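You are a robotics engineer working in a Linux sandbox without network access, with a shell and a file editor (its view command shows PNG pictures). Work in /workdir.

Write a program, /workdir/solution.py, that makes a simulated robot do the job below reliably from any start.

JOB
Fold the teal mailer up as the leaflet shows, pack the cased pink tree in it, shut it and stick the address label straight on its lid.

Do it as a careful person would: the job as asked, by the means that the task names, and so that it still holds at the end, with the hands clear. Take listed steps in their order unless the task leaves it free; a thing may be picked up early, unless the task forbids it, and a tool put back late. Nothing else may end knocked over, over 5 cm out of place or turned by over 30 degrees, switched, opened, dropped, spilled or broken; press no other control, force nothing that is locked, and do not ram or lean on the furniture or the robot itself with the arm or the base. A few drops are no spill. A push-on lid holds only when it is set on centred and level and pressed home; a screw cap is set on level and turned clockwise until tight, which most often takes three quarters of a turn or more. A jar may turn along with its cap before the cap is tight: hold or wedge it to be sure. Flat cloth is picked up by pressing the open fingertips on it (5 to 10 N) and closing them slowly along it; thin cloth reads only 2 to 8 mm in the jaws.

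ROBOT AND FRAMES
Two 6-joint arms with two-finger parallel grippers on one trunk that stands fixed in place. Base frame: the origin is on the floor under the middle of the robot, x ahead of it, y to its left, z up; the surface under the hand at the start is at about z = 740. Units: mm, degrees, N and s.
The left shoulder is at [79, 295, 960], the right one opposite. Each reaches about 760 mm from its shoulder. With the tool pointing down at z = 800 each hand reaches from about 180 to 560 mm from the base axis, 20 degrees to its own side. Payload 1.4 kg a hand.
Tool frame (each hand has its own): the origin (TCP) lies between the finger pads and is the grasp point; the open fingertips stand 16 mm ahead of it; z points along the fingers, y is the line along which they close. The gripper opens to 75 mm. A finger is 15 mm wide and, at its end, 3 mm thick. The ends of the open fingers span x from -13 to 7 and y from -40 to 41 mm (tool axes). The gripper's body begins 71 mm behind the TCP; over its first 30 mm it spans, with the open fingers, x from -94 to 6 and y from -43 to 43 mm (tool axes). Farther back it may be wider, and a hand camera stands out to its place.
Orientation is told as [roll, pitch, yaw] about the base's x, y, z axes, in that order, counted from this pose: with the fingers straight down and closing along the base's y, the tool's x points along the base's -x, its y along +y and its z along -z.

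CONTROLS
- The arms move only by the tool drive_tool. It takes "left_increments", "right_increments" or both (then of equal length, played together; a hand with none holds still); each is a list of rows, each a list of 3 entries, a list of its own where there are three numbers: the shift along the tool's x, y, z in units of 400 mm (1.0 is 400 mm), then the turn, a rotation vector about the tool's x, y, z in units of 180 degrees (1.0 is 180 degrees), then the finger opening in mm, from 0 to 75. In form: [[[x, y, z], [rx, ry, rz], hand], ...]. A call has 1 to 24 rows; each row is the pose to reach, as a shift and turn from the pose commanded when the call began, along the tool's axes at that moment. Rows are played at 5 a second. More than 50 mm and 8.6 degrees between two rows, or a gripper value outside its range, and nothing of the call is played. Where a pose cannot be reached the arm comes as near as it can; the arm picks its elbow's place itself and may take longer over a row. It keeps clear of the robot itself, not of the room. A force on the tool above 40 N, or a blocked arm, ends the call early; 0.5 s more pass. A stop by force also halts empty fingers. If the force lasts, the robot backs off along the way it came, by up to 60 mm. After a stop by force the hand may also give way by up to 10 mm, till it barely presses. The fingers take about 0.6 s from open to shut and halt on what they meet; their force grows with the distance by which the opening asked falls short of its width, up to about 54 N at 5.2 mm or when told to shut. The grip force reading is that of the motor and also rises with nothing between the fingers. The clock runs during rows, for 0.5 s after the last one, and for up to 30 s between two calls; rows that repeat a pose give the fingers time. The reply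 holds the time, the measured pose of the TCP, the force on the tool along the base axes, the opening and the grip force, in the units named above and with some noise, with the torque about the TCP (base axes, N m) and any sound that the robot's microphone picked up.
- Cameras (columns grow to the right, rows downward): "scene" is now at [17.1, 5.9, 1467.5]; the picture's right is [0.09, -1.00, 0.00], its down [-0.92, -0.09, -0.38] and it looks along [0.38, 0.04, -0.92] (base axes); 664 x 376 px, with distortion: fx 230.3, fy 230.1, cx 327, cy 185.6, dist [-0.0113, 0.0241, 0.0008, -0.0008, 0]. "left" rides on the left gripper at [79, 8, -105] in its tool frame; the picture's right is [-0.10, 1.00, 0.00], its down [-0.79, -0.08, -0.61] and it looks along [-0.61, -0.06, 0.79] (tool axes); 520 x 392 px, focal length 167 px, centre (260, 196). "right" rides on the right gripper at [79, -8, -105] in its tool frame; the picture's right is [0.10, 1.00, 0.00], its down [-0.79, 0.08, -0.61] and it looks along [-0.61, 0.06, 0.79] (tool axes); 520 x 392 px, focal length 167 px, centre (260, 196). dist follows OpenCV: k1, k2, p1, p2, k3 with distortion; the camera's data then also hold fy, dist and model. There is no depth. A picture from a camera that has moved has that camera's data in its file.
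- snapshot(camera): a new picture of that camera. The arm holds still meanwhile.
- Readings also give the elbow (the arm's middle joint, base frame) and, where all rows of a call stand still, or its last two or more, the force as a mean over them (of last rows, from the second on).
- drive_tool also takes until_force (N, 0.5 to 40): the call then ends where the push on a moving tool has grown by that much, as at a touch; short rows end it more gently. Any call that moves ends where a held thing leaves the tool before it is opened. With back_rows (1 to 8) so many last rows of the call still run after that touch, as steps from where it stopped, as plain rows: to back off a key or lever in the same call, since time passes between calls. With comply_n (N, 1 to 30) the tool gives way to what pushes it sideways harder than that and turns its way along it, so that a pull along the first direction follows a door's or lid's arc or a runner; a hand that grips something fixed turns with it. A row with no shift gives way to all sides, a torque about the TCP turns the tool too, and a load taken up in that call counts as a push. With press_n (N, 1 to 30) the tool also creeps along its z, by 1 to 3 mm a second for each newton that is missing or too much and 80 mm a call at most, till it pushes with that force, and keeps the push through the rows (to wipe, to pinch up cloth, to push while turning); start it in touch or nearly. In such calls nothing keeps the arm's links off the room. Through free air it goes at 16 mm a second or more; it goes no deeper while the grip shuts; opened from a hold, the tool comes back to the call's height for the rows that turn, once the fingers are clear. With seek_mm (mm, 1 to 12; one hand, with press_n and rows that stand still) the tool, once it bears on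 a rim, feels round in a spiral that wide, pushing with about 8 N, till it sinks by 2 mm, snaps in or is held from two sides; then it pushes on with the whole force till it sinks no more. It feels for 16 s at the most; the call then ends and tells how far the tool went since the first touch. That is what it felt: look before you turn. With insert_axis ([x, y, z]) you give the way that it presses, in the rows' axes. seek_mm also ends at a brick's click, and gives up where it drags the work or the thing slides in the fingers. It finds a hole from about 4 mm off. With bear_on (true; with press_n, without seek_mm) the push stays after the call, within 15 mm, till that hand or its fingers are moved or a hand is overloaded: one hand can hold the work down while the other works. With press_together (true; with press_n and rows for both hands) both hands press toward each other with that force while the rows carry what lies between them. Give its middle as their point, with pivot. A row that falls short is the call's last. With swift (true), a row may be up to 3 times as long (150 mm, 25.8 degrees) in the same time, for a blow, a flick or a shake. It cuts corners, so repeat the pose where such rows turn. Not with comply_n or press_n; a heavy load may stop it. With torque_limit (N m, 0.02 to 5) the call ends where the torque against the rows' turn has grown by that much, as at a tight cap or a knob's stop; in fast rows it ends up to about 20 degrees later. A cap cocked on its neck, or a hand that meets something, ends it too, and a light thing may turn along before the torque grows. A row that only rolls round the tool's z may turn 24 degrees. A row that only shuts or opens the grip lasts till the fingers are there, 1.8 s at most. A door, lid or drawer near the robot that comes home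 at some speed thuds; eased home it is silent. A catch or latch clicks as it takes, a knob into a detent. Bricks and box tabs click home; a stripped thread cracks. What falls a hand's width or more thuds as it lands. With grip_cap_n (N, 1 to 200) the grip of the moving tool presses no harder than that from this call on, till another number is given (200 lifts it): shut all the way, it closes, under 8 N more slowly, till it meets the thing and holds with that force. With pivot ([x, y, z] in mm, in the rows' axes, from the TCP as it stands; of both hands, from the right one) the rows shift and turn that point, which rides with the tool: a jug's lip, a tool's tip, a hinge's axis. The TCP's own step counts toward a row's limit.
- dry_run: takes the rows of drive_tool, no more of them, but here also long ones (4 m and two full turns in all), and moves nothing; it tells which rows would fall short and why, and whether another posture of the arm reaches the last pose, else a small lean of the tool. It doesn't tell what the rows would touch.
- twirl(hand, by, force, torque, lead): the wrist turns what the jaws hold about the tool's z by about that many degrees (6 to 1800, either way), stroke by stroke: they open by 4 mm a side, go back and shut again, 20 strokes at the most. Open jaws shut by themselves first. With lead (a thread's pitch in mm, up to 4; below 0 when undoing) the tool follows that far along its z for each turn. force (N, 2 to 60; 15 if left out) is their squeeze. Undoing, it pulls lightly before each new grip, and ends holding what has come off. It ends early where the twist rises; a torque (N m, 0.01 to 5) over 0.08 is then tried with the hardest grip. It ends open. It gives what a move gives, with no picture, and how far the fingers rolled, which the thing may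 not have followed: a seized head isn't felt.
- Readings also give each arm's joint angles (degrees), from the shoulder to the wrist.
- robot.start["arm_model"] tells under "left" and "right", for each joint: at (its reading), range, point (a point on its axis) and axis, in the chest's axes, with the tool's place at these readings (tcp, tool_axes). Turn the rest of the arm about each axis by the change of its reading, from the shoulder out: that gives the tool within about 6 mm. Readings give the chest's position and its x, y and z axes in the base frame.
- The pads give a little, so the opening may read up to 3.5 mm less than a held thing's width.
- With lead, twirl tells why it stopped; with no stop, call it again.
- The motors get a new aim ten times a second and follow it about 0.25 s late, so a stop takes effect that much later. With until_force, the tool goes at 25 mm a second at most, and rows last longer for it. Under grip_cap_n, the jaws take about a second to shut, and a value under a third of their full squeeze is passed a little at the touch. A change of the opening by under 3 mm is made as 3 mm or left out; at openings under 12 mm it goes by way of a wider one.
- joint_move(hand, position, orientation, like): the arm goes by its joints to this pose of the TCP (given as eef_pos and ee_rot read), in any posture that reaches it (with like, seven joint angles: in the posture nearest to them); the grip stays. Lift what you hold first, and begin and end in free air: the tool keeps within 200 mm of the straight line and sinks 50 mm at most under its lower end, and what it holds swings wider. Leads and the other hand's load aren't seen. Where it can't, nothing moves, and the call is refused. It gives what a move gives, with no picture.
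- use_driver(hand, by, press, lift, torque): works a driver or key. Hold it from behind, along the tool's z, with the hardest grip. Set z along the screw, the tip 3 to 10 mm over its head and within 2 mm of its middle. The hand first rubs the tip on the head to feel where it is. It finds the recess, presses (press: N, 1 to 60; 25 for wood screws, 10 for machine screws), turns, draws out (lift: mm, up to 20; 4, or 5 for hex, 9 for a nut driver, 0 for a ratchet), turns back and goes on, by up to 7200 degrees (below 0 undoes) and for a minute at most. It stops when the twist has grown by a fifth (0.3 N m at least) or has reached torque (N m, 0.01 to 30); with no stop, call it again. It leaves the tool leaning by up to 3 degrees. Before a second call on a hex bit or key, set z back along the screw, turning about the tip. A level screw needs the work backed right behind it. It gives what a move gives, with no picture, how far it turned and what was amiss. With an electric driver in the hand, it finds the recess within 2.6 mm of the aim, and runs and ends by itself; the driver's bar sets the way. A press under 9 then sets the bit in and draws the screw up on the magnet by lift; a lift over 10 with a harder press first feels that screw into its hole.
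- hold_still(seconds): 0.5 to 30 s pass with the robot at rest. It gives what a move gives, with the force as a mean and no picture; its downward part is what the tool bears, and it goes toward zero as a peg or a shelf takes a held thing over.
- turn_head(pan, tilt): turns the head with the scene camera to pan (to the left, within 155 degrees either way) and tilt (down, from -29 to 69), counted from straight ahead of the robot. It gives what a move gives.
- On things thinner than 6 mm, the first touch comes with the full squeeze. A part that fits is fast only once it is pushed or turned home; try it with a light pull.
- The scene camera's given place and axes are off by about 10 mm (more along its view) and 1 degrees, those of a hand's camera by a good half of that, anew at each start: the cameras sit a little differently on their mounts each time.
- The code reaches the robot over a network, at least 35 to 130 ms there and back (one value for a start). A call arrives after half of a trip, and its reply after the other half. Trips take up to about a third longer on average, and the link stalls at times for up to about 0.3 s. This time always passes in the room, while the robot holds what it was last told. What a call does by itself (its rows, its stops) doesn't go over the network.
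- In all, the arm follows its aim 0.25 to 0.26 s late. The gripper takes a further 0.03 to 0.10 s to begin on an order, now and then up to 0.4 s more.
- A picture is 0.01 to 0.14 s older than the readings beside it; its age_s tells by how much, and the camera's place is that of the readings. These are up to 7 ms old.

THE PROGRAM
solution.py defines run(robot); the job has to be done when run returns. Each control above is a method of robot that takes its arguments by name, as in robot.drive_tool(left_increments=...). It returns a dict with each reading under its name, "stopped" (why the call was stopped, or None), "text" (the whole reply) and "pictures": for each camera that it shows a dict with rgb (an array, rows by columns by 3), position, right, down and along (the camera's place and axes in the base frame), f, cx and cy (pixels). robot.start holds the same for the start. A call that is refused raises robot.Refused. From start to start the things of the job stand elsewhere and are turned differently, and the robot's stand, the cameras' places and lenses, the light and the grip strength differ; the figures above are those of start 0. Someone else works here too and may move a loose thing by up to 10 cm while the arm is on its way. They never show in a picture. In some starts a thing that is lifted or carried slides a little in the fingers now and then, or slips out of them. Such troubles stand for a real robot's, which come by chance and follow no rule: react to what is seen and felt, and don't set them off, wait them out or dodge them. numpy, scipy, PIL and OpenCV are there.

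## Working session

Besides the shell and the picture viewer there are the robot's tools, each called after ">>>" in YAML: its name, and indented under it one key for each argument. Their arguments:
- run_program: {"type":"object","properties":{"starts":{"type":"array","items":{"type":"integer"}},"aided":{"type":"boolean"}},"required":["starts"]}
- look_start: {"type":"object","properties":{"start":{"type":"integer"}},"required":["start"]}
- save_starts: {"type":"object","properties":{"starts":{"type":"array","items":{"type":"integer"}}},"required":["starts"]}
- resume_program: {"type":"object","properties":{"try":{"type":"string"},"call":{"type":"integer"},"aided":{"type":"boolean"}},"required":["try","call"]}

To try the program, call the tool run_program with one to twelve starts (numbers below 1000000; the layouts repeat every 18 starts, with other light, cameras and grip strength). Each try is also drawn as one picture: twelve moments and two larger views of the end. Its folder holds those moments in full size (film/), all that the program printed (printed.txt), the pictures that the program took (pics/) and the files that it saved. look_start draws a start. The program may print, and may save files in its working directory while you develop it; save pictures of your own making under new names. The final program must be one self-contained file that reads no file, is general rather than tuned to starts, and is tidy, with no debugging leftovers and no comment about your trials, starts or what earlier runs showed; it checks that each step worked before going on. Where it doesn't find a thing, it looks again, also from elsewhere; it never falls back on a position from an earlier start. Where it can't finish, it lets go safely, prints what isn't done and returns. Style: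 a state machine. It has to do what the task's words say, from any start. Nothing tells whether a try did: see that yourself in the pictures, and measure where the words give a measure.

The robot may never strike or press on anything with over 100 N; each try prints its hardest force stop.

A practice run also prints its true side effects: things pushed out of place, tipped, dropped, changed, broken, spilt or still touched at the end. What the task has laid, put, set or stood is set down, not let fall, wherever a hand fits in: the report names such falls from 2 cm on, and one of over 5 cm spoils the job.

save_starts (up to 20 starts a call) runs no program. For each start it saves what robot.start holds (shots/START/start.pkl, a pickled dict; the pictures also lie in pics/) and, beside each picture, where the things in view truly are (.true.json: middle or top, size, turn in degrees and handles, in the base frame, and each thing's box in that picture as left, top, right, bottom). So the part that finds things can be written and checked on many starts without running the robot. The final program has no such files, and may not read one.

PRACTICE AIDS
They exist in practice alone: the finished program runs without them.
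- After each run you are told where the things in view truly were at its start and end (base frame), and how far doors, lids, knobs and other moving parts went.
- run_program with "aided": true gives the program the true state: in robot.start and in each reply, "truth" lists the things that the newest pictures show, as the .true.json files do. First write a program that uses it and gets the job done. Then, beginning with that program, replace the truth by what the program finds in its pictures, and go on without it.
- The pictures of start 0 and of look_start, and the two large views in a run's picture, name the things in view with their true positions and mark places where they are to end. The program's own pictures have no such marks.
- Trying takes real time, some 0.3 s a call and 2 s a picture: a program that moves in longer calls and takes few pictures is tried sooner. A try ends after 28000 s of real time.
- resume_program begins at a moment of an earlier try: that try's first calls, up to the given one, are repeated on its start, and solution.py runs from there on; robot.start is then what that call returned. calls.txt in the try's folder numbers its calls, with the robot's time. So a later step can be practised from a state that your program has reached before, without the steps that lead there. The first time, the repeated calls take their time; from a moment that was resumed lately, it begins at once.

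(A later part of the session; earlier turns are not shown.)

```bash
cd /workdir; cat src/f_plan.py src/g_paths.py
```

```text
from e_body import *

# ---------------------------------------------------------------------------
# Choosing how a hand is turned. Paths are written for the mailer's left side, in its
# frame; for the right side they are mirrored.
# ---------------------------------------------------------------------------

MIRROR = {'left': np.eye(4), 'right': np.diag([1.0, -1.0, 1.0, 1.0])}
SAME_SIDE = {'left': np.arange(len(PANELS)),
             'right': np.array([INDEX[' '.join(OTHER.get(word, word) for word in p.name.split())] for p in PANELS])}
FINGER_DEPTH = np.tile(16 - FINGER_BALLS[:, 2], 2)
ROOM_NEEDED = np.r_[np.interp(FINGER_DEPTH, (3, 11, 22, 68), (-3, -1.5, 0, 4)), np.full(len(BODY_BALLS), 6),
                    np.full(sum(map(len, ARM_BALLS)), 12)]
TIP_CORNERS = np.array([(x, y, 16.0) for x in (-8, 6) for y in (-1.7, 1.7)])
TURNS = np.array([posed((0, 0, 0), yaw, pitch, roll, at=np.zeros(3))
                  for yaw in range(-180, 180, 15) for pitch in range(-60, 61, 10) for roll in range(-60, 61, 10)
                  if np.hypot(pitch, roll) < 66])


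def mirrored(side, poses):
    return MIRROR[side] @ poses @ MIRROR[side]


def pressing(newtons):
    return np.array([0.0, 0.0, -newtons])


def creased(folds, **angles):
    folds = folds.copy()
    for name, angle in angles.items():
        folds[INDEX[name.replace('_', ' ')]] = angle
    return folds


def frame_of(name, folds):
    return folded(folds)[INDEX[name]]


def poking(point, direction, turns=TURNS):
    """Poses of a shut hand, turned every way, whose foremost corner touches a point."""
    corners = carry(turns, TIP_CORNERS)
    depth = corners @ direction
    weight = np.exp(depth - depth.max(-1, keepdims=True))
    middle = (corners * weight[..., None]).sum(-2) / weight.sum(-1, keepdims=True)
    return shift(point - middle - (depth.max(-1) - middle @ direction)[..., None] * direction) @ turns


def crowding(spare):
    return np.exp(-np.maximum(spare, -30) / 3)


class Path:
    """Stages of a move, each with the poses that the tool could take (its ways), its opening and the crease
    angles. The fingers may touch the panels named; the hand also keeps clear of the card in the passing states.
    A snug path may come that much nearer to the card. A free path may change from one way to another."""

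    def __init__(self, stages, touching=(), free=False, bias=0.0, contact=TIP, press=0, passing=(), snug=0):
        poses, gaps, folds = zip(*stages)
        self.poses = np.array(np.broadcast_arrays(*poses)).reshape(len(stages), -1, 4, 4)
        self.gaps, self.folds = np.array(gaps, float), np.array(folds)
        self.free, self.contact, self.press, self.passing = free, contact, press, passing
        self.slack, self.cost = np.full((2, *self.poses.shape[:2]), -99.0)
        needed = (RADII + ROOM_NEEDED)[:HAND_BALLS]
        for i, (poses, gap, folds) in enumerate(zip(self.poses, self.gaps, self.folds)):
            centres = hand_balls(poses, gap)
            ways = np.flatnonzero((centres[..., 2] - needed).min(1) > -3)
            centres = centres[ways]
            card = card_distance(folded(folds), centres) + snug
            card[[INDEX[name] for name in touching], :, :FINGERS] = 99
            spare = np.minimum(card.min(0), centres[..., 2])
            for state in passing:
                spare = np.minimum(spare, card_distance(folded(state), centres).min(0))
            self.slack[i, ways], self.cost[i, ways] = (spare - needed).min(1), crowding(spare - needed).sum(1)
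        self.cost += bias
        if not free:
            self.slack[:] = self.slack.min(0)

    def surroundings(self, body, hand, poses, gap):
        """Joint angles, their margins, the arm's balls and their spare room, for poses in the room."""
        q = body.belief.joints(hand, poses)
        margin = joint_margin(q) - 4
        reached = margin > -3
        centres = body.belief.balls(hand, q[reached], gap)[0]
        spare = np.minimum(body.room.obstacles(centres) - np.maximum(ROOM_NEEDED, 5),
                           plate_distance(centres) - ROOM_NEEDED) - RADII
        if self.press:
            command = loaded(hand, q[reached], TIP, pressing(self.press))
            margin[reached] = np.minimum(margin[reached], joint_margin(command) - 3)
            spare = np.minimum(spare, plate_distance(arm_balls(hand, command, gap)[0]) - RADII - 6)
        return q, margin, reached, centres, spare

    def leeway(self, body, hand, side, boxes):
        """Roughly, how much room the joints and the surroundings leave for each of many poses of the mailer."""
        count = len(self.poses)
        best = np.full((len(boxes), 1), 99.0)
        for i in np.unique(np.rint(np.r_[np.linspace(0, count - 1, 5), 1, self.folds.sum(1).argmax()]).astype(int)):
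            ways = np.flatnonzero(self.slack[i] >= 0)
            ways, alive = ways[::1 + len(ways) // 70], best.max(1) > -3
            if not len(ways):
                return np.full(len(boxes), -99.0)
            poses = boxes[alive, None] @ mirrored(side, self.poses[i, ways])
            _, margin, reached, _, spare = self.surroundings(body, hand, poses, self.gaps[i])
            margin[reached] = np.minimum(margin[reached], spare.min(-1, initial=99) / 2)
            stage = np.full((len(boxes), len(ways)), -99.0)
            stage[alive] = margin
            best = np.minimum(best, stage.max(1, keepdims=True) if self.free else stage)
        return best.max(1)


class Plan:
    """The best way along a path for a hand and a pose of the mailer; its slack is below 0 where it is too tight."""

    def __init__(self, body, hand, side, path, box, others):
        self.hand, self.side, self.path, self.belief = hand, side, path, body.belief
        self.slack, self.cost = -99.0, 1e6
        slack, cost = np.full(path.slack.shape, -99.0), np.full(path.slack.shape, 1e6)
        q = np.zeros(slack.shape + (6,))
        for i, box in enumerate(np.broadcast_to(box, (len(slack), 4, 4))):
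            ways = np.flatnonzero((path.slack[i] > -3) & (path.free or slack[:i].min(0, initial=0) > -3))
            q[i, ways], margin, reached, centres, spare = path.surroundings(
                body, hand, box @ mirrored(side, path.poses[i, ways]), path.gaps[i])
            ways, margin = ways[reached], margin[reached]
            if not len(ways):
                return
            other = ball_distance(centres, *(others[i] if isinstance(others, list) else others))
            spare = np.minimum(spare, other - 10 - RADII - ROOM_NEEDED)
            for state in (path.folds[i], *path.passing):
                card = card_distance(box @ folded(state[SAME_SIDE[side]]), centres[:, HAND_BALLS:]).min(0)
                spare[:, HAND_BALLS:] = np.minimum(spare[:, HAND_BALLS:], card - (RADII + ROOM_NEEDED)[HAND_BALLS:])
            slack[i, ways] = np.minimum(np.minimum(spare.min(1), margin), path.slack[i, ways])
            cost[i, ways] = (path.cost[i, ways] + crowding(spare).sum(1) + crowding(spare.min(1) / 5)
                             + crowding(margin) + 3 * crowding(margin / 2.7) + 30 * (slack[i, ways] < 0))
        self.ways = self.smoothest(cost) if path.free else np.full(len(cost), cost.sum(0).argmin())
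        stages = np.arange(len(cost))
        self.local, self.q = mirrored(side, path.poses[stages, self.ways]), q[stages, self.ways]
        self.contact = apply(MIRROR[side], np.broadcast_to(path.contact, (cost.shape[1], 3))[self.ways[-1]])
        self.slack, self.cost = slack[stages, self.ways].min(), cost[stages, self.ways].mean()
        if norm(rotvec(inv(self.local[:-1]) @ self.local[1:])).max() > 45 and path.free:
            self.slack = -99.0

    def smoothest(self, cost):
        """The cheapest sequence of ways that turns little from stage to stage."""
        kept = np.argsort(cost, 1)[:, :500]
        turns = [self.path.poses[i, ways, :3, :3].reshape(-1, 9) for i, ways in enumerate(kept)]
        total, back = cost[0, kept[0]], []
        for i in range(1, len(cost)):
            angle = np.degrees(np.arccos(np.clip((turns[i] @ turns[i - 1].T - 1) / 2, -1, 1)))
            sums = total + (angle / 12) ** 2 + 1e3 * (angle > 27)
            back.append(sums.argmin(1))
            total = sums.min(1) + cost[i, kept[i]]
        choice = [total.argmin()]
        for link in back[::-1]:
            choice.append(link[choice[-1]])
        return kept[np.arange(len(cost)), choice[::-1]]

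    @property
    def poses(self):
        """The poses in the room, for the place where the mailer is now believed to be."""
        return self.belief.box @ self.local

    def balls(self):
        """The arm's balls at each stage."""
        return [self.belief.balls(self.hand, q, gap) for q, gap in zip(self.q, self.path.gaps)]
from f_plan import *

# ---------------------------------------------------------------------------
# The paths that fold the mailer
# ---------------------------------------------------------------------------

OVERBEND = 138.0   # card keeps about six tenths of a bend, so a wall bent this far stands nearly upright


def finger_corner(side, gap):
    return HEEL + (0, side * 0.52 * gap, 0)


def choices(*options):
    return grid(*options).T


def pinch_path(folds, point, yaw, inner, width, run_up, crease, touching, pitch, stiff):
    """One finger presses `run_up` short of a point of a crease, the other takes the edge `width` beyond it.
    The hand rolls over and the edge rises with it, while the pressing finger slides into the crease; it must
    not get there first. `inner` is the side of the tool that the pressing finger is on. A stiff crease that
    is still flat wants the whole fingertip against the edge, so a small pitch."""
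    def stage(roll, height, short, slack=0):
        gap = (width * cosd(rest) + short + slack - 3) / 1.04
        place = shift(np.add(point, (0, 0, height + 2.5 * sind(roll))))
        pose = place @ posed(apply(spin(0, 0, yaw), (0, inner * short, 0)), yaw, pitch,
                             -inner * roll, finger_corner(inner, gap))
        return pose, gap, creased(folds, **{crease: max(roll, 0) + rest})

    rest = folds[INDEX[crease]]
    shorts = np.linspace(run_up - 1, 0, int((run_up - 1) / 3.2) + 1)
    start = np.linspace(-2.5, 19.5, 12)
    return Path([stage(-2.5, height, run_up, 7) for height in (40, 6, 0)]
                + [stage(roll, 0, shorts[i * len(shorts) // len(start)]) for i, roll in enumerate(start)]
                + [stage(roll, 0, 0, -4) for roll in np.linspace(21.5, 47, 4)],
                touching, bias=-pitch * (0.15 if stiff and rest < 4 else 0.01),
                contact=finger_corner(inner, width), press=16)


PITCHES = (-1, -5, -10, -17, -25, -35)


def front_pinch(folds):
    along, pitch = choices((-40, 30, 70), PITCHES)
    return pinch_path(folds, vec(-59, along, CARD), -90, 1, 57.6, 16, 'front',
                      ('bottom', 'front', 'left front ear', 'right front ear'), pitch, True)


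def back_pinch(folds):
    """The outer finger stands in the notch between an ear and a wing."""
    return pinch_path(folds, (61.9, 105, CARD), -86, -1, 50.8, 14, 'back',
                      ('left outer', 'bottom', 'back', 'left back ear', 'left wing'), np.array(PITCHES), True)


def side_pinch(folds):
    return pinch_path(folds, (-10, 153, CARD), 0, -1, 55.5, 8, 'left inner', ('left outer', 'left top', 'left inner'),
                      np.array(PITCHES), False)


def front_roll(folds):
    """The hand takes the raised front wall and turns with it."""
    def stage(wall, depth, gap, lead=0, back_off=0):
        state = creased(folds, front=wall)
        hold = posed(vec(-59 - depth, along, CARD / 2), -90, pitch, 90 - lead) @ shift(0, 0, -back_off)
        return frame_of('front', state) @ hold, gap, state

    along, pitch = choices((-50, -25, 25, 50, 70), (5, -5, -15, -25, -35, -45))
    rest = folds[INDEX['front']]
    lead = np.clip(75 - rest, 0, 36)
    return Path([stage(rest, 44, 30, lead, 30), stage(rest, 44, 30, lead)]
                + [stage(a, 38, 3) for a in np.linspace(rest + lead, OVERBEND, 8)]
                + [stage(a, 38, 3) for a in np.linspace(OVERBEND, 86, 5)[1:]] + [stage(86, 38, 30, 0, 45)],
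                ('front', 'left front ear', 'right front ear'))


def back_roll(folds, last=OVERBEND):
    """The hand takes a wing and carries the lid round the back wall's crease, so that the lid stays straight."""
    pitch, bend = choices(np.arange(-15, -80, -5), (0, 12, 25))

    def stage(angle, back_off, gap):
        state = creased(folds, back=angle)
        wing = nudge(vec(0, 0, 0, bend * np.clip((90 - angle) / 60, 0, 1), 0, 0), (0, 76.5, CARD / 2))
        hold = posed((186, 100, CARD / 2), -90, pitch, -90) @ shift(0, 0, -back_off)
        return frame_of('lid', state) @ wing @ hold, gap, state

    rest = folds[INDEX['back']]
    crease = apply(inv(stage(90, 0, 3)[0]), (59, 85, 59))
    return Path([stage(rest, 50, 36), stage(rest, 0, 36)]
                + [stage(a, 0, 3) for a in np.linspace(rest, last, 12)]
                + [stage(a, 0, 3) for a in np.linspace(last, 0.62 * last, 6)[1:]] + [stage(0.62 * last, 50, 36)],
                ('left wing', 'lid', 'tuck'), bias=bend / 10, contact=crease)


def poke_path(folds, name, point, last):
    """A fingertip pushes a panel round its crease."""
    def stage(angle, away):
        state = creased(folds, **{name: angle})
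        M = frame_of(name, state)
        return poking(apply(M, (*point, -away)), M[:3, 2]), 0, state

    rest = folds[INDEX[name]]
    angles = np.linspace(rest, last, int((last - rest) / 19) + 2)
    return Path([stage(rest, 14)] + [stage(a, 0) for a in angles], free=True)


def ear_poke(folds, wall, last=138):
    """The push is low on the ear, where it hardly leans the wall."""
    return poke_path(folds, f'left {wall} ear', (75 if wall == 'back' else -75, 124), last)


def wall_poke(folds, wall, last=140, along=70):
    return poke_path(folds, wall, (104 if wall == 'back' else -104, along), last)


SIDE_PANELS = ('left outer', 'left top', 'left inner', 'left front ear', 'left back ear')


def top_roll(folds):
    """The side's narrow top bends only if it is clamped. One finger slides under the inner wall as far as the
    top's crease; the hand bends that crease over, and then raises the side."""
    along, pitch = choices((-45, -35, -25, -15), (-10, -16, -22, -28))

    def slide(y, z, gap):
        return posed(vec(along, y, z), 0, pitch, -58, finger_corner(1, gap)), gap, folds

    def clamp(outer, top, gap=3, back_off=0):
        state = creased(folds, left_outer=outer, left_top=top, left_inner=0)
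        hold = posed(vec(along, 146.6 + back_off, CARD / 2), 0, pitch, -90, HEEL)
        return frame_of('left top', state) @ hold, gap, state

    return Path([slide(228, 16, 34), slide(212, 5, 34), slide(185, 4, 30), slide(162, 3.5, 16), slide(147, 3.5, 9)]
                + [clamp(*angles) for angles in ((3, 29), (3, 50), (2, 72), (1, 95), (0, 115), (3, 93), (15, 76),
                                                 (30, 68), (45, 62), (58, 56), (32, 60))]
                + [clamp(32, 60, 24, 70)], SIDE_PANELS, snug=9)


def side_close(folds):
    """The open hand straddles the side, leaning out, and its outer finger brings the outer wall upright.
    The inner finger then takes the inner wall round and down; leaning in, the hand seats the tabs."""
    along, pitch = choices((-5, -20, 10), (0, -10, -20, -30, -40))

    def stage(outer, lean=42, gap=75, depth=11, bend=None, clear=0):
        state = creased(folds, left_outer=outer, **({'left_top': 80, 'left_inner': bend} if bend else {}))
        slope = max(outer, 48)
        point = vec(along, 89.5 + 58 * cosd(outer) - depth * cosd(slope) + clear,
                    max(1.3 + 58 * sind(outer) - depth * sind(slope), 3))
        return posed(point, 0, pitch, -lean, finger_corner(1, gap)), gap, state

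    rest = folds[INDEX['left outer']]
    start = stage(rest, clear=9)
    return Path([(start[0] @ shift(0, 0, -75), *start[1:]), start] + [stage(a) for a in np.linspace(rest, 90, 5)]
                + [stage(90, *rest) for rest in ((42, 48), (20, 46, 12, 10), (0, 46, 14, 30), (0, 39, 27, 52),
                                                 (0, 29, 36, 70), (0, 18, 40, 86), (0, 9, 38, 100), (0, 9, 26, 100),
                                                 (-14, 9, 26, 100), (0, 24, -15, 100))],
                SIDE_PANELS, snug=4, contact=finger_corner(1, 48))


def hold_path(folds, points, touching, press=15, lean=52, count=1, passing=()):
    """The shut fingers come down on one of the points and stay there for `count` stages."""
    turns = TURNS[TURNS[:, 2, 2] < -cosd(lean)][::3]
    poses = np.concatenate([poking(np.array(point), np.array([0, 0, -1.0]), turns) for point in points])
    return Path([(shift(0, 0, 12) @ poses, 0, folds)] + count * [(poses, 0, folds)], touching, press=press,
                passing=passing)


def handle_path(folds, count=1):
    """The hand takes the upright front wall from above and keeps it for `count` stages."""
    along, flip, pitch = choices((-50, 30, 55, -30), (1, -1), (-40, -25, -10, 5, 20))
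    hold = frame_of('front', folds) @ posed(vec(-93, along, CARD / 2), -90 * flip, pitch, 90 * flip)
    return Path([(hold @ shift(0, 0, -40), 26, folds), (hold, 26, folds)] + (count - 1) * [(hold, 3, folds)],
                ('front', 'left front ear', 'right front ear'), bias=abs(pitch + 10) / 40)


def case_path(folds, origin, target, touching=()):
    """The hand comes down on the tree's case, and sets it down elsewhere. Its pitch stays as it is;
    a roll that it needs for reach goes, since the case settles between the pads."""
    flip, pitch, roll, turn = choices((0, 180), np.arange(-40, 41, 10), (0, -12, 12, -24, 24), (0, 180))
    take = origin @ posed((0, 0, 25), flip, pitch, roll, at=PAD)
    put = target @ posed((0, 0, 25), flip + turn, pitch, at=PAD)
    return Path([(take @ shift(0, 0, -70), 75, folds), (take, 75, folds), (put, 66, folds),
                 (shift(0, 0, 75) @ put, 66, folds)], touching, bias=abs(pitch) / 20 + abs(roll) / 3)
```

```bash
cd /workdir; cat src/h_hands.py
```

```text
from g_paths import *

# ---------------------------------------------------------------------------
# Single actions of the hands
# ---------------------------------------------------------------------------

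NOBODY = (np.array([[0, 0, 1e4]]), np.zeros(1))
FOLLOWED = 0.8   # share of a dragging fingertip's way that the card follows


def rest_angle(bend):
    """Where a crease comes to rest after a bend."""
    return max(0.64 * (bend - 10), 0)


def bending(angles):
    """The share of a full bend's moment that a crease takes on its way from the first of these angles."""
    return (np.maximum(angles - angles[0], 0) / (140 - angles[0])) ** 0.7


class Hands(Body):
    def folds(self, side):
        """The crease angles, with that side named left."""
        return self.belief.folds[SAME_SIDE[side]]

    def park(self, hand):
        self.travel(hand, posed((300, 430 * SIDE[hand], 1020), 25 * SIDE[hand], -20))

    def approach(self, plan):
        """Go to the first pose of a plan, and look from there to place the hand exactly."""
        self.travel(plan.hand, plan.poses[0], plan.path.gaps[0])
        if not self.look(plan.hand).good and not self.look('scene').good:
            raise Trouble('the mailer is not as it should be')
        self.arms[plan.hand].contact = plan.contact
        self.settle(plan.hand, plan.poses[0])

    def follow(self, plan, first, last, gap=None, **options):
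        gap = plan.path.gaps[first:last] if gap is None else gap
        return self.go(plan.hand, plan.poses[first:last], gap, **options)

    def bear(self, hand, newtons):
        self.go(hand, self.aim(hand), force=pressing(newtons), rest=1)

    def withdraw(self, hand, distance=30):
        self.go(hand, self.aim(hand) @ shift(0, 0, -distance))

    def hold(self, plan):
        self.approach(plan)
        self.follow(plan, 1, 2, pace=8)
        self.bear(plan.hand, plan.path.press)

    def lag(self, hand, direction):
        """How far the tool trails its aim along a direction, and the push that would make up for it."""
        arm = self.arms[hand]
        lag = (apply(self.aim(hand), arm.contact) - apply(self.tool(hand), arm.contact)) @ direction
        lever = levers(hand, arm.q, apply(arm.measured, arm.contact)) @ direction
        return lag, lag / (1e3 * lever ** 2 @ (1 / STIFFNESS + np.radians(FLEX)))

    def strive(self, hand, poses, gaps, pushes, limit=8.0, ways=None):
        """Follow poses against about these forces along the way; push more or less as the tool trails or leads.
        Returns how far it trails at the end."""
        arm, extra = self.arms[hand], 0.0
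        if ways is None:
            ways = unit(np.diff(apply(np.concatenate([[self.aim(hand)], poses]), arm.contact), axis=0))
        steps = list(zip(poses, np.broadcast_to(gaps, len(poses)), np.broadcast_to(pushes, len(poses)), ways))
        for i, (pose, gap, push, way) in enumerate(steps + 3 * steps[-1:]):
            self.go(hand, pose, gap, np.clip(push + extra, -1, limit) * way, pace=10, turn=4, rest=1)
            lag, missing = self.lag(hand, way)
            extra = np.clip(extra + 0.8 * missing, -1 - push, limit - push)
            if i >= len(steps) - 1 and lag < 1.2:
                break
        return lag

    def drag(self, plans, boxes):
        """Slide the mailer through these poses under a fingertip of each hand. The tips slip a little,
        so each part of the way begins with a look."""
        for plan in plans:
            self.hold(plan)
        for i, box in enumerate([*boxes, boxes[-1], boxes[-1]]):
            start, strokes = self.belief.box, {}
            miss = spot(inv(start) @ box)
            if i >= len(boxes) and norm(miss * (1, 1, 2.5)) < 7:
                break
            tips = np.array([apply(self.tool(plan.hand), TIP) for plan in plans])
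            for plan, tip, way in zip(plans, tips, (carry(box @ inv(start), tips) - tips) / FOLLOWED):
                pose = shift(way) @ nudge(vec(0, 0, 0, 0, 0, miss[2]), apply(self.aim(plan.hand), TIP))
                force = plan.path.press * (0.5 * way / max(norm(way), 8) - (0, 0, 1))
                strokes[plan.hand] = Stroke([self.aim(plan.hand), pose @ self.aim(plan.hand)], force=force)
            self.move(strokes, pace=10, turn=3, rest=1)
            moved = tips + FOLLOWED * (np.array([apply(self.tool(plan.hand), TIP) for plan in plans]) - tips)
            turn = wrap(atand(*(moved[1] - moved[0])[1::-1]) - atand(*(tips[1] - tips[0])[1::-1]))
            self.belief.expect_box(shift(moved.mean(0)) @ spin(0, 0, turn) @ shift(-tips.mean(0)) @ start, 4, 2.5)
            if not any(self.look(camera).good for camera in ('scene', *SIDE)):
                break
        for plan in plans:
            self.let_go(plan.hand)
        self.belief.expect_box(None, 2, 1)

    def let_go(self, hand, height=15):
        """Take the push off a fingertip where it is, and lift it."""
        here = self.tool(hand)
        self.go(hand, [here, shift(0, 0, height) @ here], rest=1)

    def take_card(self, plan):
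        """Shut the fingers on the card at a plan's second pose."""
        self.approach(plan)
        self.follow(plan, 1, 2, pace=10, rest=1)
        self.grip(plan.hand, 12, rest=0, grip_cap_n=45)
        self.grip(plan.hand, 0, rest=4)
        if not 1 < self.arms[plan.hand].opening < 9:
            raise Trouble('the fingers have missed the card')

    def release(self, hand, gap=26, distance=40):
        self.go(hand, self.tool(hand))
        self.grip(hand, gap, rest=2, grip_cap_n=200)
        self.withdraw(hand, distance)

    def steer(self, plan, boxes):
        """Slide the mailer through these poses by its front wall."""
        self.take_card(plan)
        hold = inv(self.belief.box) @ self.aim(plan.hand)
        self.go(plan.hand, boxes @ hold, pace=15, turn=4, rest=1)
        self.settle(plan.hand)
        self.belief.expect_box(boxes[-1], 4, 3)
        self.release(plan.hand)

    def pinch(self, plan):
        """Crease a flat panel, so that its edge stands off the table; tells if the edge followed."""
        hand, arm, gaps = plan.hand, self.arms[plan.hand], plan.path.gaps
        self.approach(plan)
        self.settle(hand, plan.poses[1])
        self.follow(plan, 2, 3)
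        self.bear(hand, plan.path.press)
        self.grip(hand, gaps[3], rest=1, grip_cap_n=14)
        inward = unit(apply(plan.poses[2], arm.contact) - apply(plan.poses[2], arm.contact * (1, -1, 1)))
        force = plan.path.press * (0.15 * inward - (0, 0, 1))
        held = False
        with suppress(Slip):
            self.follow(plan, 3, -3, force=force, turn=2.5)
            if arm.opening > gaps[-1] + 0.7:
                self.follow(plan, -3, None, force=force, turn=3, rest=10)
            held = arm.opening > gaps[-1] + 0.7
            self.go(hand, self.tool(hand))
        self.grip(hand, 75, rest=1, grip_cap_n=200)
        self.go(hand, [shift(0, 0, 10) @ self.tool(hand), plan.poses[0]])
        return held

    def roll(self, plan, crease, stiffness=0):
        """Take a panel between the fingers, bend it over, bring it back to its rest and let go.
        The stiffness is the force that a full bend takes at the plan's point of contact."""
        hand, angles = plan.hand, plan.path.folds[:, INDEX[crease]]
        top = angles.argmax() + 1
        self.take_card(plan)
        if stiffness:
            self.strive(hand, plan.poses[2:top], 0, stiffness * bending(angles[2:top]))
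        else:
            self.follow(plan, 2, top, gap=0, force=pressing(2), pace=15, turn=4)
        self.wait(10)
        self.follow(plan, top, -1, gap=0, pace=15, turn=4)
        self.grip(hand, plan.path.gaps[-1], grip_cap_n=200)
        self.follow(plan, -1, None)

    def poke(self, plan, crease, stiffness, weight=0):
        """Push a panel round with a fingertip, lean on it with a weight if one is given, and ease it back."""
        angles, ways = plan.path.folds[:, INDEX[crease]], self.tangents(plan, crease)
        self.approach(plan)
        self.strive(plan.hand, plan.poses[1:], 0, stiffness * bending(angles[1:]), 1.5 * stiffness, ways[1:])
        if weight:
            self.follow(plan, -1, None, force=weight * unit(ways[-1] + pressing(1.3)), rest=3)
        self.wait(3)
        self.go(plan.hand, plan.poses[angles > rest_angle(angles[-1]) - 15][::-1], pace=10)
        self.withdraw(plan.hand, 35)

    def tangents(self, plan, crease):
        """For each stage, the way in which the end of a wall moves as it rises."""
        i = INDEX[crease]
        normals = np.array([folded(folds)[i, :3, 2] for folds in plan.path.folds])
        return normals @ (self.belief.box @ MIRROR[plan.side])[:3, :3].T

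    def roll_top(self, plan):
        hand, ways = plan.hand, self.tangents(plan, 'left outer')
        self.approach(plan)
        self.settle(hand, plan.poses[1])
        self.look(hand)
        self.follow(plan, 2, 5, pace=8, rest=1)
        self.follow(plan, 5, 6, gap=0, rest=3, grip_cap_n=200)
        if not 1 < self.arms[hand].opening < 9:
            raise Trouble('the fingers have missed the side')
        self.follow(plan, 6, 10, gap=0, force=pressing(3), pace=10, turn=4)
        self.wait(10)
        self.follow(plan, 10, 12, gap=0, pace=10, turn=4)
        self.strive(hand, plan.poses[12:15], 0, 1.5, 4, ways[12:15])
        self.follow(plan, 15, 16, gap=0, pace=10, turn=4)
        self.grip(hand, plan.path.gaps[-1])
        self.follow(plan, -1, None)

    def close_side(self, plan):
        """Tells if the tabs have clicked home."""
        hand, gaps, ways = plan.hand, plan.path.gaps, self.tangents(plan, 'left outer')
        inward, down, extra, clicks = ways[6], pressing(1), 0.0, self.clicks

        def reach(stage, gap, force, rest=2):
            self.go(hand, plan.poses[stage], gap, force, sliding=True, pace=8, turn=4, rest=rest)

        self.approach(plan)
        self.follow(plan, 1, 3, pace=10, grip_cap_n=25)
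        self.strive(hand, plan.poses[3:7], 75, 1.8, 4, ways[3:7])
        for i in (7, 8):
            reach(i, gaps[i], 1.2 * inward)
        for i, push in zip(range(9, 14), (1, 2, 2.5, 2.5, 2)):
            for attempt in range(4):
                gap = gaps[i - 1] if attempt == 0 and i > 9 else gaps[i]
                reach(i, gap, 0.8 * inward + (push + extra) * down)
                lag, missing = self.lag(hand, down)
                extra = np.clip(extra + 0.8 * missing, -push, 8)
                if lag < 3 and gap == gaps[i]:
                    break
        self.grip(hand, 0, rest=4)
        for squeeze in (14, 10, 18, 14, 22, 12):
            if self.clicks > clicks or self.arms[hand].opening > 13:
                break
            self.go(hand, self.tool(hand), 14, sliding=True)
            reach(14, 14, 0 * down, 1)
            self.grip(hand, 0, rest=6, grip_cap_n=squeeze)
            reach(14, 0, 16 * down)
            reach(15, 0, 19 * down, 3)
            self.lag(hand, down)
        self.go(hand, self.tool(hand), sliding=True)
        self.grip(hand, 24, rest=2, grip_cap_n=200)
        self.go(hand, plan.poses[[14, 16]], pace=10)
        return self.clicks > clicks
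```

```bash
cd /workdir; cat src/i_case.py src/j_mover.py; cat dev/h.py dev/ex.py; cat dev/m.sh
```

```text
from h_hands import *

# ---------------------------------------------------------------------------
# Moving the tree's case
# ---------------------------------------------------------------------------

CASE_BALLS = np.c_[grid((-35, -12, 12, 35), (-10, 10), (18, 24)), np.full(16, 18)]
WORK_CENTRE = np.array([380, 50])


class CaseHandler(Hands):
    def see_tree(self, name):
        view = self.snapshot(name)
        return find_tree(view, self.camera(name, view))

    def case_plan(self, target):
        """The best way to bring the case to a pose, or None."""
        tree, box = self.room.tree, self.belief.box
        path, self.room.tree = case_path(self.belief.folds, inv(box) @ tree, inv(box) @ target), None
        plans = [Plan(self, hand, 'left', path, box, self.balls(OTHER[hand])) for hand in SIDE]
        self.room.tree = tree
        return min((plan for plan in plans if plan.slack > -2), key=lambda plan: plan.cost, default=None)

    def lay_bys(self):
        """Free places for the case, those farthest from the work first."""
        places = on_table(*grid(np.arange(self.room.edge + 45, 680, 15), np.arange(100, 520, 15), np.arange(0, 180, 15)).T)
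        rim = carry(places, np.vstack([outline(54, 30, 20, 5), outline(22, 48, 20, 3)]))
        card = card_distance(self.belief.box @ folded(self.belief.folds), rim).min(0)
        free = np.minimum(self.room.obstacles(rim, tree=False), card - 10).min(1)
        away = norm(rim[..., :2] - WORK_CENTRE).min(1)
        order = np.argsort(-np.minimum(away, 380) - np.minimum(free, 40))
        order = order[(free[order] > 12) & (rim[order, :, 0].min(1) > self.room.edge + 12)]
        holds = places[order, None] @ posed((0, 0, 25), *choices((0, 180), (-30, 0, 30)), at=PAD)
        order = order[joint_margin(self.belief.joints('left', holds)).max(1) > 8]
        return places[order]

    def move_case(self, target):
        """Pick the case up where it is seen to lie, and set it down at a pose."""
        for _ in range(5):
            plan = self.case_plan(target)
            if plan is None:
                raise Trouble('no hand can move the case')
            hand, arm, believed = plan.hand, self.arms[plan.hand], self.room.tree
            self.travel(hand, plan.poses[0], 75)
            self.settle(hand)
            seen = self.see_tree(hand)
            if seen is None:
                raise Trouble('the case is not where it was')
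            self.room.tree = seen
            if norm(spot(inv(believed) @ seen)) < 8:
                break
        poses = plan.poses
        grasp = self.room.tree @ inv(believed) @ poses[1]
        self.go(hand, [grasp @ shift(0, 0, -45), grasp], pace=12, rest=1)
        self.grip(hand, 0, rest=6, grip_cap_n=18)
        if not 45 < arm.opening < 60:
            raise Trouble('the fingers have missed the case')
        self.room.tree, inside = None, inv(poses[2]) @ target
        arm.held = np.c_[carry(inside, CASE_BALLS[:, :3]), CASE_BALLS[:, 3]]
        self.go(hand, shift(0, 0, 20) @ grasp, pace=10)
        self.travel(hand, shift(0, 0, 20) @ poses[2])
        self.settle(hand, shift(0, 0, 8) @ poses[2])
        self.go(hand, poses[2], force=pressing(2), pace=5, rest=1)
        self.go(hand, self.tool(hand))
        self.grip(hand, 66, rest=3, grip_cap_n=200)
        arm.held, self.room.tree = arm.held[:0], target
        self.go(hand, poses[3])
from i_case import *

# ---------------------------------------------------------------------------
# Bringing the mailer to where the hands can work on it
# ---------------------------------------------------------------------------

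SPACING = np.array([20.0, 20.0, 10.0])
LATTICE = (np.arange(240, 521, SPACING[0]), np.arange(-160, 241, SPACING[1]), np.arange(-180, 180, SPACING[2]))
SPOTS = grid(*LATTICE)
BOXES = on_table(*SPOTS.T)
EFFORT = np.array([1, 1, 2.5])   # mm of a fingertip's way for a mm or a degree of the mailer's
DRAG_POINTS = np.array([(0, 115, CARD), (0, -115, CARD), (-25, 0, CARD), (175, 50, CARD), (175, -50, CARD)])


def difference(spots, start):
    d = spots - start
    return vec(d[..., 0], d[..., 1], wrap(d[..., 2]))


def lattice_links():
    """Pairs of neighbouring spots."""
    index = np.arange(len(SPOTS)).reshape([len(axis) for axis in LATTICE])
    pairs = np.vstack([np.c_[index.ravel(), np.roll(index, step, (0, 1, 2)).ravel()]
                       for step in grid(*3 * [(-1, 0, 1)]).astype(int) if step.any()])
    return pairs[(abs(difference(SPOTS[pairs[:, 0]], SPOTS[pairs[:, 1]])) <= SPACING).all(1)]


LINKS = lattice_links()


class Mover(CaseHandler):
    def free_round(self, boxes, folds):
        """How far the mailer at these poses is from other things, or from tipping off the table."""
        points = apply(folded(folds)[RIM_PANEL[::5]], RIM[::5])
        support = carry(boxes, grid((-25, 25), (-60, 60), [0]))[..., 0].min(-1) - self.room.edge
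        things = [self.room.obstacles(carry(part, points)).min(-1) for part in np.array_split(boxes, 1 + len(boxes) // 2000)]
        return np.minimum(np.concatenate(things), support)

    def routes(self):
        """Room round the mailer at each spot, the cost of getting there, and the spot before."""
        free = self.free_round(BOXES, self.belief.folds)
        toll = 1 + 4 * np.exp(-np.maximum(free, -12) / 8) + 1e3 * (free < -8)
        near = norm(difference(SPOTS, spot(self.belief.box)) * EFFORT)
        first = np.flatnonzero(near < near.min() + 20)
        lengths = np.r_[norm(difference(*SPOTS[LINKS.T]) * EFFORT), near[first] + 1]
        sources, targets = np.r_[LINKS[:, 0], 0 * first + len(SPOTS)], np.r_[LINKS[:, 1], first]
        graph = csr_array((lengths * toll[targets], (sources, targets)), 2 * (len(SPOTS) + 1,))
        cost, before = csgraph.dijkstra(graph, indices=len(SPOTS), return_predecessors=True)
        return free, cost[:-1], before

    def route(self, goal, before):
        """Poses from the present one to a spot, smoothed and evenly spaced."""
        chain = [goal]
        while before[chain[0]] < len(SPOTS):
            chain.insert(0, before[chain[0]])
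        spots = np.vstack([spot(self.belief.box), SPOTS[chain]])
        spots[:, 2] = np.unwrap(spots[:, 2], period=360)
        spots[1:-1] = (spots[:-2] + 2 * spots[1:-1] + spots[2:]) / 4
        way = np.r_[0, np.cumsum(norm(np.diff(spots, axis=0) * EFFORT))]
        marks = np.linspace(0, way[-1], int(way[-1] / 35) + 2)
        return on_table(*[np.interp(marks, way, column) for column in spots.T])

    def drag_plans(self, boxes):
        """Plans for a fingertip of each hand on the flat card, well apart, or None."""
        folds, stages = self.belief.folds, np.concatenate([boxes[:1], boxes])
        tips = carry(boxes, DRAG_POINTS)
        flat = (abs(DRAG_POINTS[:, 0]) < 59) | (self.belief.fold('back') < 4)
        usable = np.flatnonzero(flat & (tips[..., 0].min(0) > self.room.edge + 15))
        awkward = abs(tips[..., 0] - 400).max(0)
        pairs = [(a, b) for a in usable for b in usable if (tips[:, a, 1] - tips[:, b, 1]).min() > 50]
        pairs.sort(key=lambda p: awkward[list(p)].sum() - 1.5 * norm(DRAG_POINTS[p[0]] - DRAG_POINTS[p[1]]))
        for pair in pairs[:4]:
            plans, others = [], NOBODY
            for hand, point in zip(SIDE, DRAG_POINTS[list(pair)]):
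                path = hold_path(folds, [point], ('bottom', 'lid', 'left outer', 'right outer'), 7, 42, len(boxes))
                plans.append(Plan(self, hand, 'left', path, stages, others))
                if plans[-1].slack < 0:
                    break
                others = plans[-1].balls()
            else:
                return plans

    def steer_plan(self, boxes):
        plans = [Plan(self, hand, hand, handle_path(self.folds(hand), len(boxes)), np.concatenate([boxes[:1], boxes]),
                      self.balls(OTHER[hand])) for hand in SIDE]
        return min((plan for plan in plans if plan.slack >= 0), key=lambda plan: plan.cost, default=None)

    def advance(self, boxes):
        """Move the mailer along as much of a route as the hands can follow in one go; tells if that was all of it."""
        upright = self.belief.fold('front') > 60
        for count in range(min(len(boxes), 12 if upright else 5), 1, -1):
            plans = (self.steer_plan if upright else self.drag_plans)(boxes[:count])
            if plans:
                (self.steer if upright else self.drag)(plans, boxes[1:count])
                return count == len(boxes)
        raise Trouble('no hand can move the mailer')

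    def holder(self, plan, box):
        """A plan for the other hand to hold the mailer down meanwhile: on a side that lies flat or is locked,
        or on the bottom."""
        folds, points = self.belief.folds, [(0, -50, CARD), (0, 50, CARD)]
        for side, s in SIDE.items():
            if np.ptp(plan.path.folds[:, SAME_SIDE[plan.side][INDEX[f'{side} inner']]]) == 0:
                if self.belief.fold(f'{side} outer') < 8:
                    points += [(-20, 115 * s, CARD), (20, 115 * s, CARD), (0, 135 * s, CARD)]
                elif self.belief.fold(f'{side} inner') > 80:
                    points += [(x, 84.7 * s, WALL) for x in (-30, 0)]
        touching = ['bottom'] + [f'{side} {part}' for side in SIDE for part in ('outer', 'top', 'inner')]
        path = hold_path(folds, points, touching, passing=plan.path.folds[1::2, SAME_SIDE[plan.side]])
        others = [np.concatenate(part) for part in zip(*plan.balls()[::2])]
        return Plan(self, OTHER[plan.hand], 'left', path, box, tuple(others))
"development harness: logging, checkpoints, truth"
import sys,pickle,os,time,glob,copy; sys.path[:0]=['/workdir/src','/workdir/dev']
from e_body import *
import e_body
np.set_printoptions(precision=1,suppress=True,linewidth=220)
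class Logged:
    def __init__(s,robot,n=0): s.r=robot; s.n=n; s.start=robot.start; s.Refused=robot.Refused; s.truth={}; s.last=robot.start; s.note(robot.start); s.t0=time.time(); s.fresh=[]
    def note(s,r):
        s.fresh=[t['name'] for t in r.get('truth',[])]
        for t in r.get('truth',[]): s.truth[t['name']]=t
    def __getattr__(s,k):
        f=getattr(s.r,k)
        def g(**a):
            s.n+=1; r=f(**a); s.note(r)
            if 'time_s' in r: s.last=r
            for l in r['text'].split('\n'):
                if any(w in l for w in('reach','sound','heard','click','thud')): print('  !!',s.n,l[:200])
            if r.get('stopped'): print('  STOP',s.n,r['stopped'])
            return r
        return g
def short(n): return n.replace('teal mailer ','').replace('left ','L').replace('right ','R').replace(' wall','').replace('wall ','').replace(' flap','').replace('lid wing','wing').replace('front ear','fear').replace('back ear','bear')
def tr(b,tag=''):
    R=b.robot; T=R.truth; B=b.belief
    est={short(p.name):a for p,a in zip(PANELS,B.folds)}
    tru={short(n):(t['now'],n in R.fresh) for n,t in T.items() if 'now' in t}
    if ONLY: print(R.n,tag,'|',*[f"{n} {tru[n][0]:.0f}" for n in ONLY if n in tru],T.get('teal mailer',{}).get('tilt')); return
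    s=' '.join(f"{n} {tru[n][0]:.0f}/{a:.0f}" if tru.get(n,(0,0))[1] else f"{n} ?/{a:.0f}" for n,a in est.items() if max(abs(tru[n][0]) if tru.get(n,(0,0))[1] else 0,abs(a))>2.5)
    m=T.get('teal mailer') if 'teal mailer' in R.fresh else None
    print(R.n,tag,'|',s,'|',(f"box {m['centre']} {wrap(m['yaw']+90):.0f} tilt {m['tilt']}" if m else ''),'est',spot(B.box))
def tip(b,h,tag='',at=TIP):
    M=inv(b.belief.box)@b.tool(h); A=inv(b.belief.box)@b.aim(h); r=b.robot.last
    print(b.robot.n,tag,h[0],'tip',apply(M,at),'err',apply(M,at)-apply(A,at),'F',np.array(r.get(h+'_mean force',r[h+'_ft_force'])),'gap',r[h+'_finger_gap'],r[h+'_grasp_force'])
def draw(view,fit,z=1):
    im=cv2.resize(view.rgb[...,::-1].clip(0,255).astype(np.uint8),None,fx=z,fy=z,interpolation=cv2.INTER_CUBIC)
    if fit.rims:
        for u,g in zip(fit.rims.pixels,fit.agrees): cv2.circle(im,tuple(int(v) for v in (u+.5)*z),1 if z>1 else 0,(0,255,255) if g else (0,0,255),-1)
    return im
_look=Body.look
def look(s,name,view=None,guesses=()):
    R=s.robot
    if not isinstance(R,Logged): return _look(s,name,view,guesses)
    view=view or s.snapshot(name)
    if getattr(R.r,'mock',0) is True: return NoFit()
    s.robot=None; pickle.dump((s,name,view,R.truth,R.fresh),open(f'fit{R.n:03d}.pkl','wb')); s.robot=R
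    f=_look(s,name,view,guesses)
    cv2.imwrite(f'fit{R.n:03d}_{name}.jpg',draw(view,f,2))
    if VERB[0] or f.share<.6: print('   fit',R.n,name,f'{f.share:.2f}',f.agrees.sum())
    if VERB[0]: tr(s)
    return f
VERB=[1]
Body.look=look
def mark(b,tag=''):
    if getattr(b.robot.r,'mock',0) is True: return
    R=b.robot; b.robot=None; pickle.dump(b,open(f'ck{R.n}.pkl','wb')); b.robot=R; print('## mark',R.n,tag,f"t={R.last.get('time_s',0):.0f} real={time.time()-R.t0:.0f}")
def load(robot,run,n):
    f=glob.glob(f'/workdir/runs/{run}*/ck{n}.pkl')+glob.glob(f'/workdir/runs/{run}*/fit{n:03d}.pkl'); b=pickle.load(open(f[0],'rb'))
    if isinstance(b,tuple): b=b[0]
    b.robot=Logged(robot,n); return b
Arm.contact=TIP
class Refused(Exception): pass
class Mock:
    "perfectly tracking robot without pictures"
    Refused=Refused; mock=True; case=False
    def __init__(s): s.start=pickle.load(open('/workdir/shots/8/start.pkl','rb')); s.t=0; s.rows=[]; s.b=None; s.cmd={h:Arm(h,s.start).command for h in SIDE}; s.gap={h:75 for h in SIDE}
    def reply(s):
        r={'time_s':s.t,'stopped':None,'text':''}
        for h in SIDE:
            M=s.cmd[h]
            if s.b and norm(s.b.arms[h].force)>0: M=forward(h,s.b.arms[h].goal)
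            r.update({h+'_eef_pos':M[:3,3],h+'_ee_rot':Rotation.from_matrix((M@DOWN)[:3,:3]).as_euler('xyz',degrees=True),h+'_finger_gap':max(s.gap[h],50 if s.case else 2.2),h+'_ft_force':[0,0,0],h+'_grasp_force':0})
        return r
    def hold_still(s,seconds): s.t+=seconds; return s.reply()
    def turn_head(s,**k): return s.reply()
    def snapshot(s,camera):
        p=dict(s.start['pictures'][camera])
        if camera in SIDE:
            C=s.cmd[camera]@Arm(camera,s.start).given_mount; p.update(position=C[:3,3],right=C[:3,0],down=C[:3,1],along=C[:3,2])
        return {'pictures':{camera:p},'text':''}
    def drive_tool(s,**k):
        if 'grip_cap_n' in k: s.case=k['grip_cap_n']==18
        for h in SIDE:
            R=k.get(h+'_increments')
            if not R: continue
            assert len(R)<=24
            M=np.array([s.cmd[h]@shift(np.array(r[0])*400)@spin(np.array(r[1])*180) for r in R]); q=inverse(h,M)
            c,rad=arm_balls(h,q,np.array([r[2] for r in R])); d=((c@PLATE[:,:3].T+PLATE[:,3]).max(-1)-rad).min()
            if s.b:
                cl=s.b.clearance(h,s.b.arms[h].goal,R[-1][2])
                if cl[1]<-2 or cl[3]<-8: print('  MOCK clear',h,cl)
            if joint_margin(q).min()<1.5 or d<3: print('  MOCK limit',h,joint_margin(q).min().round(1),'plate',d.round(1),q[joint_margin(q).argmin()])
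            s.cmd[h]=M[-1]; s.gap[h]=R[-1][2]
        s.t+=.2*len(R or k.get('left_increments'))+.5; return s.reply()
class NoFit:
    share=1.;good=True;agrees=np.ones(99,bool);rims=None;change=np.zeros(23);gain=np.zeros((59,23));prior=spread=np.eye(23)
    def support(s,n): return 50,50
_load=load
def load(robot,run,n):
    b=_load(robot,run,n)
    if getattr(robot,'mock',0) is True: robot.b=b; robot.cmd={h:b.arms[h].command for h in SIDE}
    return b
def sol(mod): open('/workdir/solution.py','w').write(f"import sys; sys.path.insert(0,'/workdir/dev')\nfrom {mod} import run\n")
def upgrade(b,cls): b.__class__=cls; return b
def snap(b,tag=''): b.snapshot('scene'); tr(b,tag)
ONLY=[]
from h import *
from g_paths import *
BN=['fing']*FINGERS+['body']*16+['motor']+['wrist']*3+['brack']*4+['cam']+['upper']*5+['fore']*5+['link']*3
def why(b,hand,p,box,others,ways=None,side=None):
    side=side or hand; passing=[f[SAME_SIDE[side]] for f in p.passing]
    q=b.belief.joints(hand,box@MIRROR[side]@p.poses@MIRROR[side])
    for w in ([None] if p.free else range(q.shape[1]) if ways is None else ways):
        out=[]
        for i in range(len(q)):
            qq=q[i,ways[i] if p.free else w]; m=np.minimum(qq-Q_MIN,Q_MAX-qq); m[2]=min(m[2],(qq[2]-FOREARM_RISE-12)/2)
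            c,r=b.belief.balls(hand,qq,p.gaps[i]); card=card_distance(box@folded(p.folds[i][SAME_SIDE[side]]),c); card[SAME_SIDE[side][[INDEX[n] for n in p.touching]],:FINGERS]=99
            for st in passing: card=np.minimum(card,card_distance(box@folded(st),c))
            sp=np.stack([card.min(0),*b.distances(c,others)])-r-ROOM_NEEDED; k,j=np.unravel_index(sp.argmin(),sp.shape)
            if m.min()<4: out.append(f'{i}:J{m.argmin()+1}={qq[m.argmin()]:.0f}')
            elif sp.min()<0: out.append(f"{i}:{BN[j]}-{[short(PANELS[card[:,j].argmin()].name),'room','plate','other'][k]}{sp.min():.0f}")
        print('  way',w,*out)
def ypr(M):
    R=(M@DOWN)[...,:3,:3]; return Rotation.from_matrix(R).as_euler('ZXY',degrees=True)[...,[0,2,1]]
def wrench(b,h,point):
    "force and moment that the tool exerts at a point, from the joints' deflection"
    a=b.arms[h]; L=levers(h,a.q,apply(forward(h,a.q),point)); L2=[levers(h,a.q,apply(forward(h,a.q),point)+1000*e)-L for e in np.eye(3)]
    ax=np.stack([L2[1][:,2],L2[2][:,0],L2[0][:,1]],1)
    return np.linalg.solve(np.c_[L,ax],a.load)
def st(b,h,tag='',at=None):
    at=b.arms[h].contact if at is None else at; I=inv(b.belief.box); M=I@b.tool(h); A=I@b.aim(h); w=wrench(b,h,at); R=I[:3,:3]
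    print(b.robot.n,tag,h[0],apply(M,at),'err',apply(M,at)-apply(A,at),rotvec(M@inv(A)),'F',R@w[:3],'M',(R@w[3:]*100).round(),'gap',b.arms[h].opening,b.robot.last[h+'_grasp_force'])
def plan(b,h,p,box=None,others=None,side=None):
    box=b.belief.box if box is None else box; others=others or b.balls(OTHER[h])
    pl=Plan(b,h,side or h,p,box,others); print('plan',h,side or '',f'slack {pl.slack:.1f} cost {pl.cost:.1f}',ypr(pl.local[[1,-1]]).round().tolist() if pl.cost<1e6 else '')
    if pl.slack<0 and np.ndim(box)==2: why(b,h,p,box,others,(pl.ways if p.free else pl.ways[:1]) if pl.cost<1e6 else [0],side)
    return pl
from j_mover import *
def drag(b,W):
    S=spot(b.belief.box); t=np.linspace(0,1,2+int(norm((np.array(W)-S)*(1,1,2.2))/35))[:,None]; B=on_table(*(S+t*(np.array(W)-S)).T); BB=np.r_[B[:1],B]
    P=[]; o=NOBODY
    for h in SIDE:
        P.append(plan(b,h,hold_path(b.folds(h),[(0,115,CARD)],('left outer','left top'),7,35,len(B)),BB,o)); o=P[0].balls()
    b.drag(P,B[1:]); snap(b,'dragged')
    for h in SIDE: b.park(h)
    b.look('scene'); tr(b)
def holder(b,h,p,pts=((-20,115,CARD),(20,115,CARD),(0,135,CARD)),touch=('left outer','left top')):
    o=OTHER[h]; pl=plan(b,h,p,others=NOBODY)
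    balls=tuple(np.concatenate(x) for x in zip(*pl.balls()[::2]))
    return pl,plan(b,o,hold_path(b.folds(o),pts,touch,passing=[f[SAME_SIDE['right']] for f in p.folds[1::2]]),others=balls)
_lag=Hands.lag
def lag(s,h,d):
    r=_lag(s,h,d)
    if VERB[0]>1 and not getattr(s.robot.r,'mock',0) is True: [s.snapshot(c) for c in CAMS]; s.robot.fresh=list(s.robot.truth) if len(CAMS)>1 else s.robot.fresh; tr(s,f'lag {r[0]:.1f} push {norm(s.arms[h].force):.1f} gap {s.arms[h].opening} tip {apply(inv(s.belief.box)@s.tool(h),TIP)}')
    return r
Hands.lag=lag
def after(b,h,slide=3,**folds):
    for n,(a,s) in folds.items(): b.belief.expect_fold(n.replace('_',' '),a,s)
    b.belief.expect_box(None,slide,slide*.6)
    for k in h.split(): b.park(k)
    b.look('scene'); tr(b)
_play=Body.play
WATCH=[]
def play(s,tracks,*a,**k):
    r=_play(s,tracks,*a,**k)
    if WATCH and not getattr(s.robot.r,'mock',0) is True:
        for h in tracks: st(s,h)
        for c in WATCH:
            if c in ('scene',*SIDE): s.snapshot(c); tr(s) if c==WATCH[-1] and VERB[0]>1 else 0
    return r
Body.play=play

_pi=Path.__init__
def pi(s,stages,touching=(),*a,**k): _pi(s,stages,touching,*a,**k); s.touching=touching
Path.__init__=pi
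Arm.held=np.zeros((0,4))
def old(robot,run,n,cls=None):
    b=upgrade(load(robot,run,n),cls or Mover)
    if getattr(b,'room',None) is None:
        _,name,v,_,_=pickle.load(open(sorted(glob.glob(f'/workdir/runs/{run}*/fit*_scene.jpg'))[-1].replace('_scene.jpg','.pkl'),'rb')); b.room=Room(v,b.camera(name,v))
    if mock(b): b.see_tree=lambda n:b.room.tree
    return b
def mock(b): return getattr(b.robot.r,'mock',0) is True
def steer(b,W,hands=SIDE):
    S=spot(b.belief.box); t=np.linspace(0,1,2+int(norm((np.array(W)-S)*(1,1,2.2))/35))[:,None]; B=on_table(*(S+t*(np.array(W)-S)).T)
    pl=min((plan(b,h,handle_path(b.folds(h),len(B)),np.r_[B[:1],B]) for h in hands),key=lambda p:p.cost)
    b.steer(pl,B[1:]); after(b,pl.hand,1)
def where(b,steps,top=6,folds=None):
    "steps: list of (name, [(hand,side,path)...]); progressive filter"
    t=time.time(); free,cost,before=b.routes(); k=np.flatnonzero((free>8)&(cost<5e3)&(abs(SPOTS[:,2])<=50)); L=np.full(len(k),99.)
    for name,opts in steps:
        l=np.max([p.leeway(b,h,s,BOXES[k]) for h,s,p in opts],0); print(name,(l>0).sum(),'of',len(k),f'{time.time()-t:.0f}s',SPOTS[k[l>0]].min(0,initial=999),SPOTS[k[l>0]].max(0,initial=-999))
        if not (l>0).any(): break
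        k,L=k[l>0],np.minimum(L,l)[l>0]
    o=np.argsort(cost[k]/40-np.minimum(L,10))[:top]; print(np.c_[SPOTS[k[o]],L[o],cost[k[o]]].round().tolist())
    return k[o],before
def opts(b,f,sides=SIDE,folds=None,hands=SIDE):
    F=b.belief.folds if folds is None else folds; out=[]
    for s in sides:
        p=f(F[SAME_SIDE[s]]); out+=[(h,s,p) for h in hands]
    return out
def best(b,O):
    P=[Plan(b,h,s,p,b.belief.box,NOBODY) for h,s,p in O]; pl=min(P,key=lambda p:p.cost+1e3*(p.slack<0)); print('BEST',pl.hand,pl.side,[round(p.slack) for p in P],f'{pl.cost:.1f}',ypr(pl.local[[1,-1]]).round().tolist()); return pl
def holder2(b,pl,pts=((-20,115,CARD),(20,115,CARD),(0,135,CARD),(0,60,CARD)),touch=('left outer','left top','bottom')):
    o=OTHER[pl.hand]; p=pl.path; F=[f[SAME_SIDE[pl.side]][SAME_SIDE[o]] for f in p.folds[1::2]]
    balls=tuple(np.concatenate(x) for x in zip(*pl.balls()[::2]))
    return plan(b,o,hold_path(b.folds(o),pts,touch,passing=F),others=balls)
def holder2(b,pl):
    t=time.time(); ho=b.holder(pl); print('holder',ho.hand,f'{ho.slack:.1f} {ho.cost:.1f}',apply(ho.local[1],TIP),ypr(ho.local[1]).round(),f'{time.time()-t:.1f}s'); return ho
CAMS=['scene']
Body.clicks=0
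def holder2(b,pl):
    ho=b.holder(pl,b.belief.box); print('holder',ho.hand,f'{ho.slack:.1f} {ho.cost:.1f}',apply(ho.local[1],TIP) if ho.cost<1e6 else ''); return ho
def both(b,O,box=None):
    box=b.belief.box if box is None else box
    P=sorted((Plan(b,h,s,p,box,NOBODY) for h,s,p in O),key=lambda p:p.cost); print('slacks',[(p.hand[0],round(p.slack)) for p in P])
    for pl in P:
        if pl.slack<-1: continue
        ho=b.holder(pl,box)
        if ho.slack>=-1: print(' use',pl.hand,pl.side,ypr(pl.local[[1,-1]]).round().tolist(),'hold',apply(ho.local[1],TIP),f'{ho.slack:.0f}'); return pl,ho
#!/bin/bash
# run a module on the mock robot and make it the program
mkdir -p /tmp/mock; cd /tmp/mock; python3 -c "
import sys; sys.path.insert(0,'/workdir/dev')
import h,$1
h.sol('$1'); $1.run(h.Mock()); print('mock ok')" 2>&1 | ${2:-grep -v -E "tip|est"} | tail -${3:-15}
```

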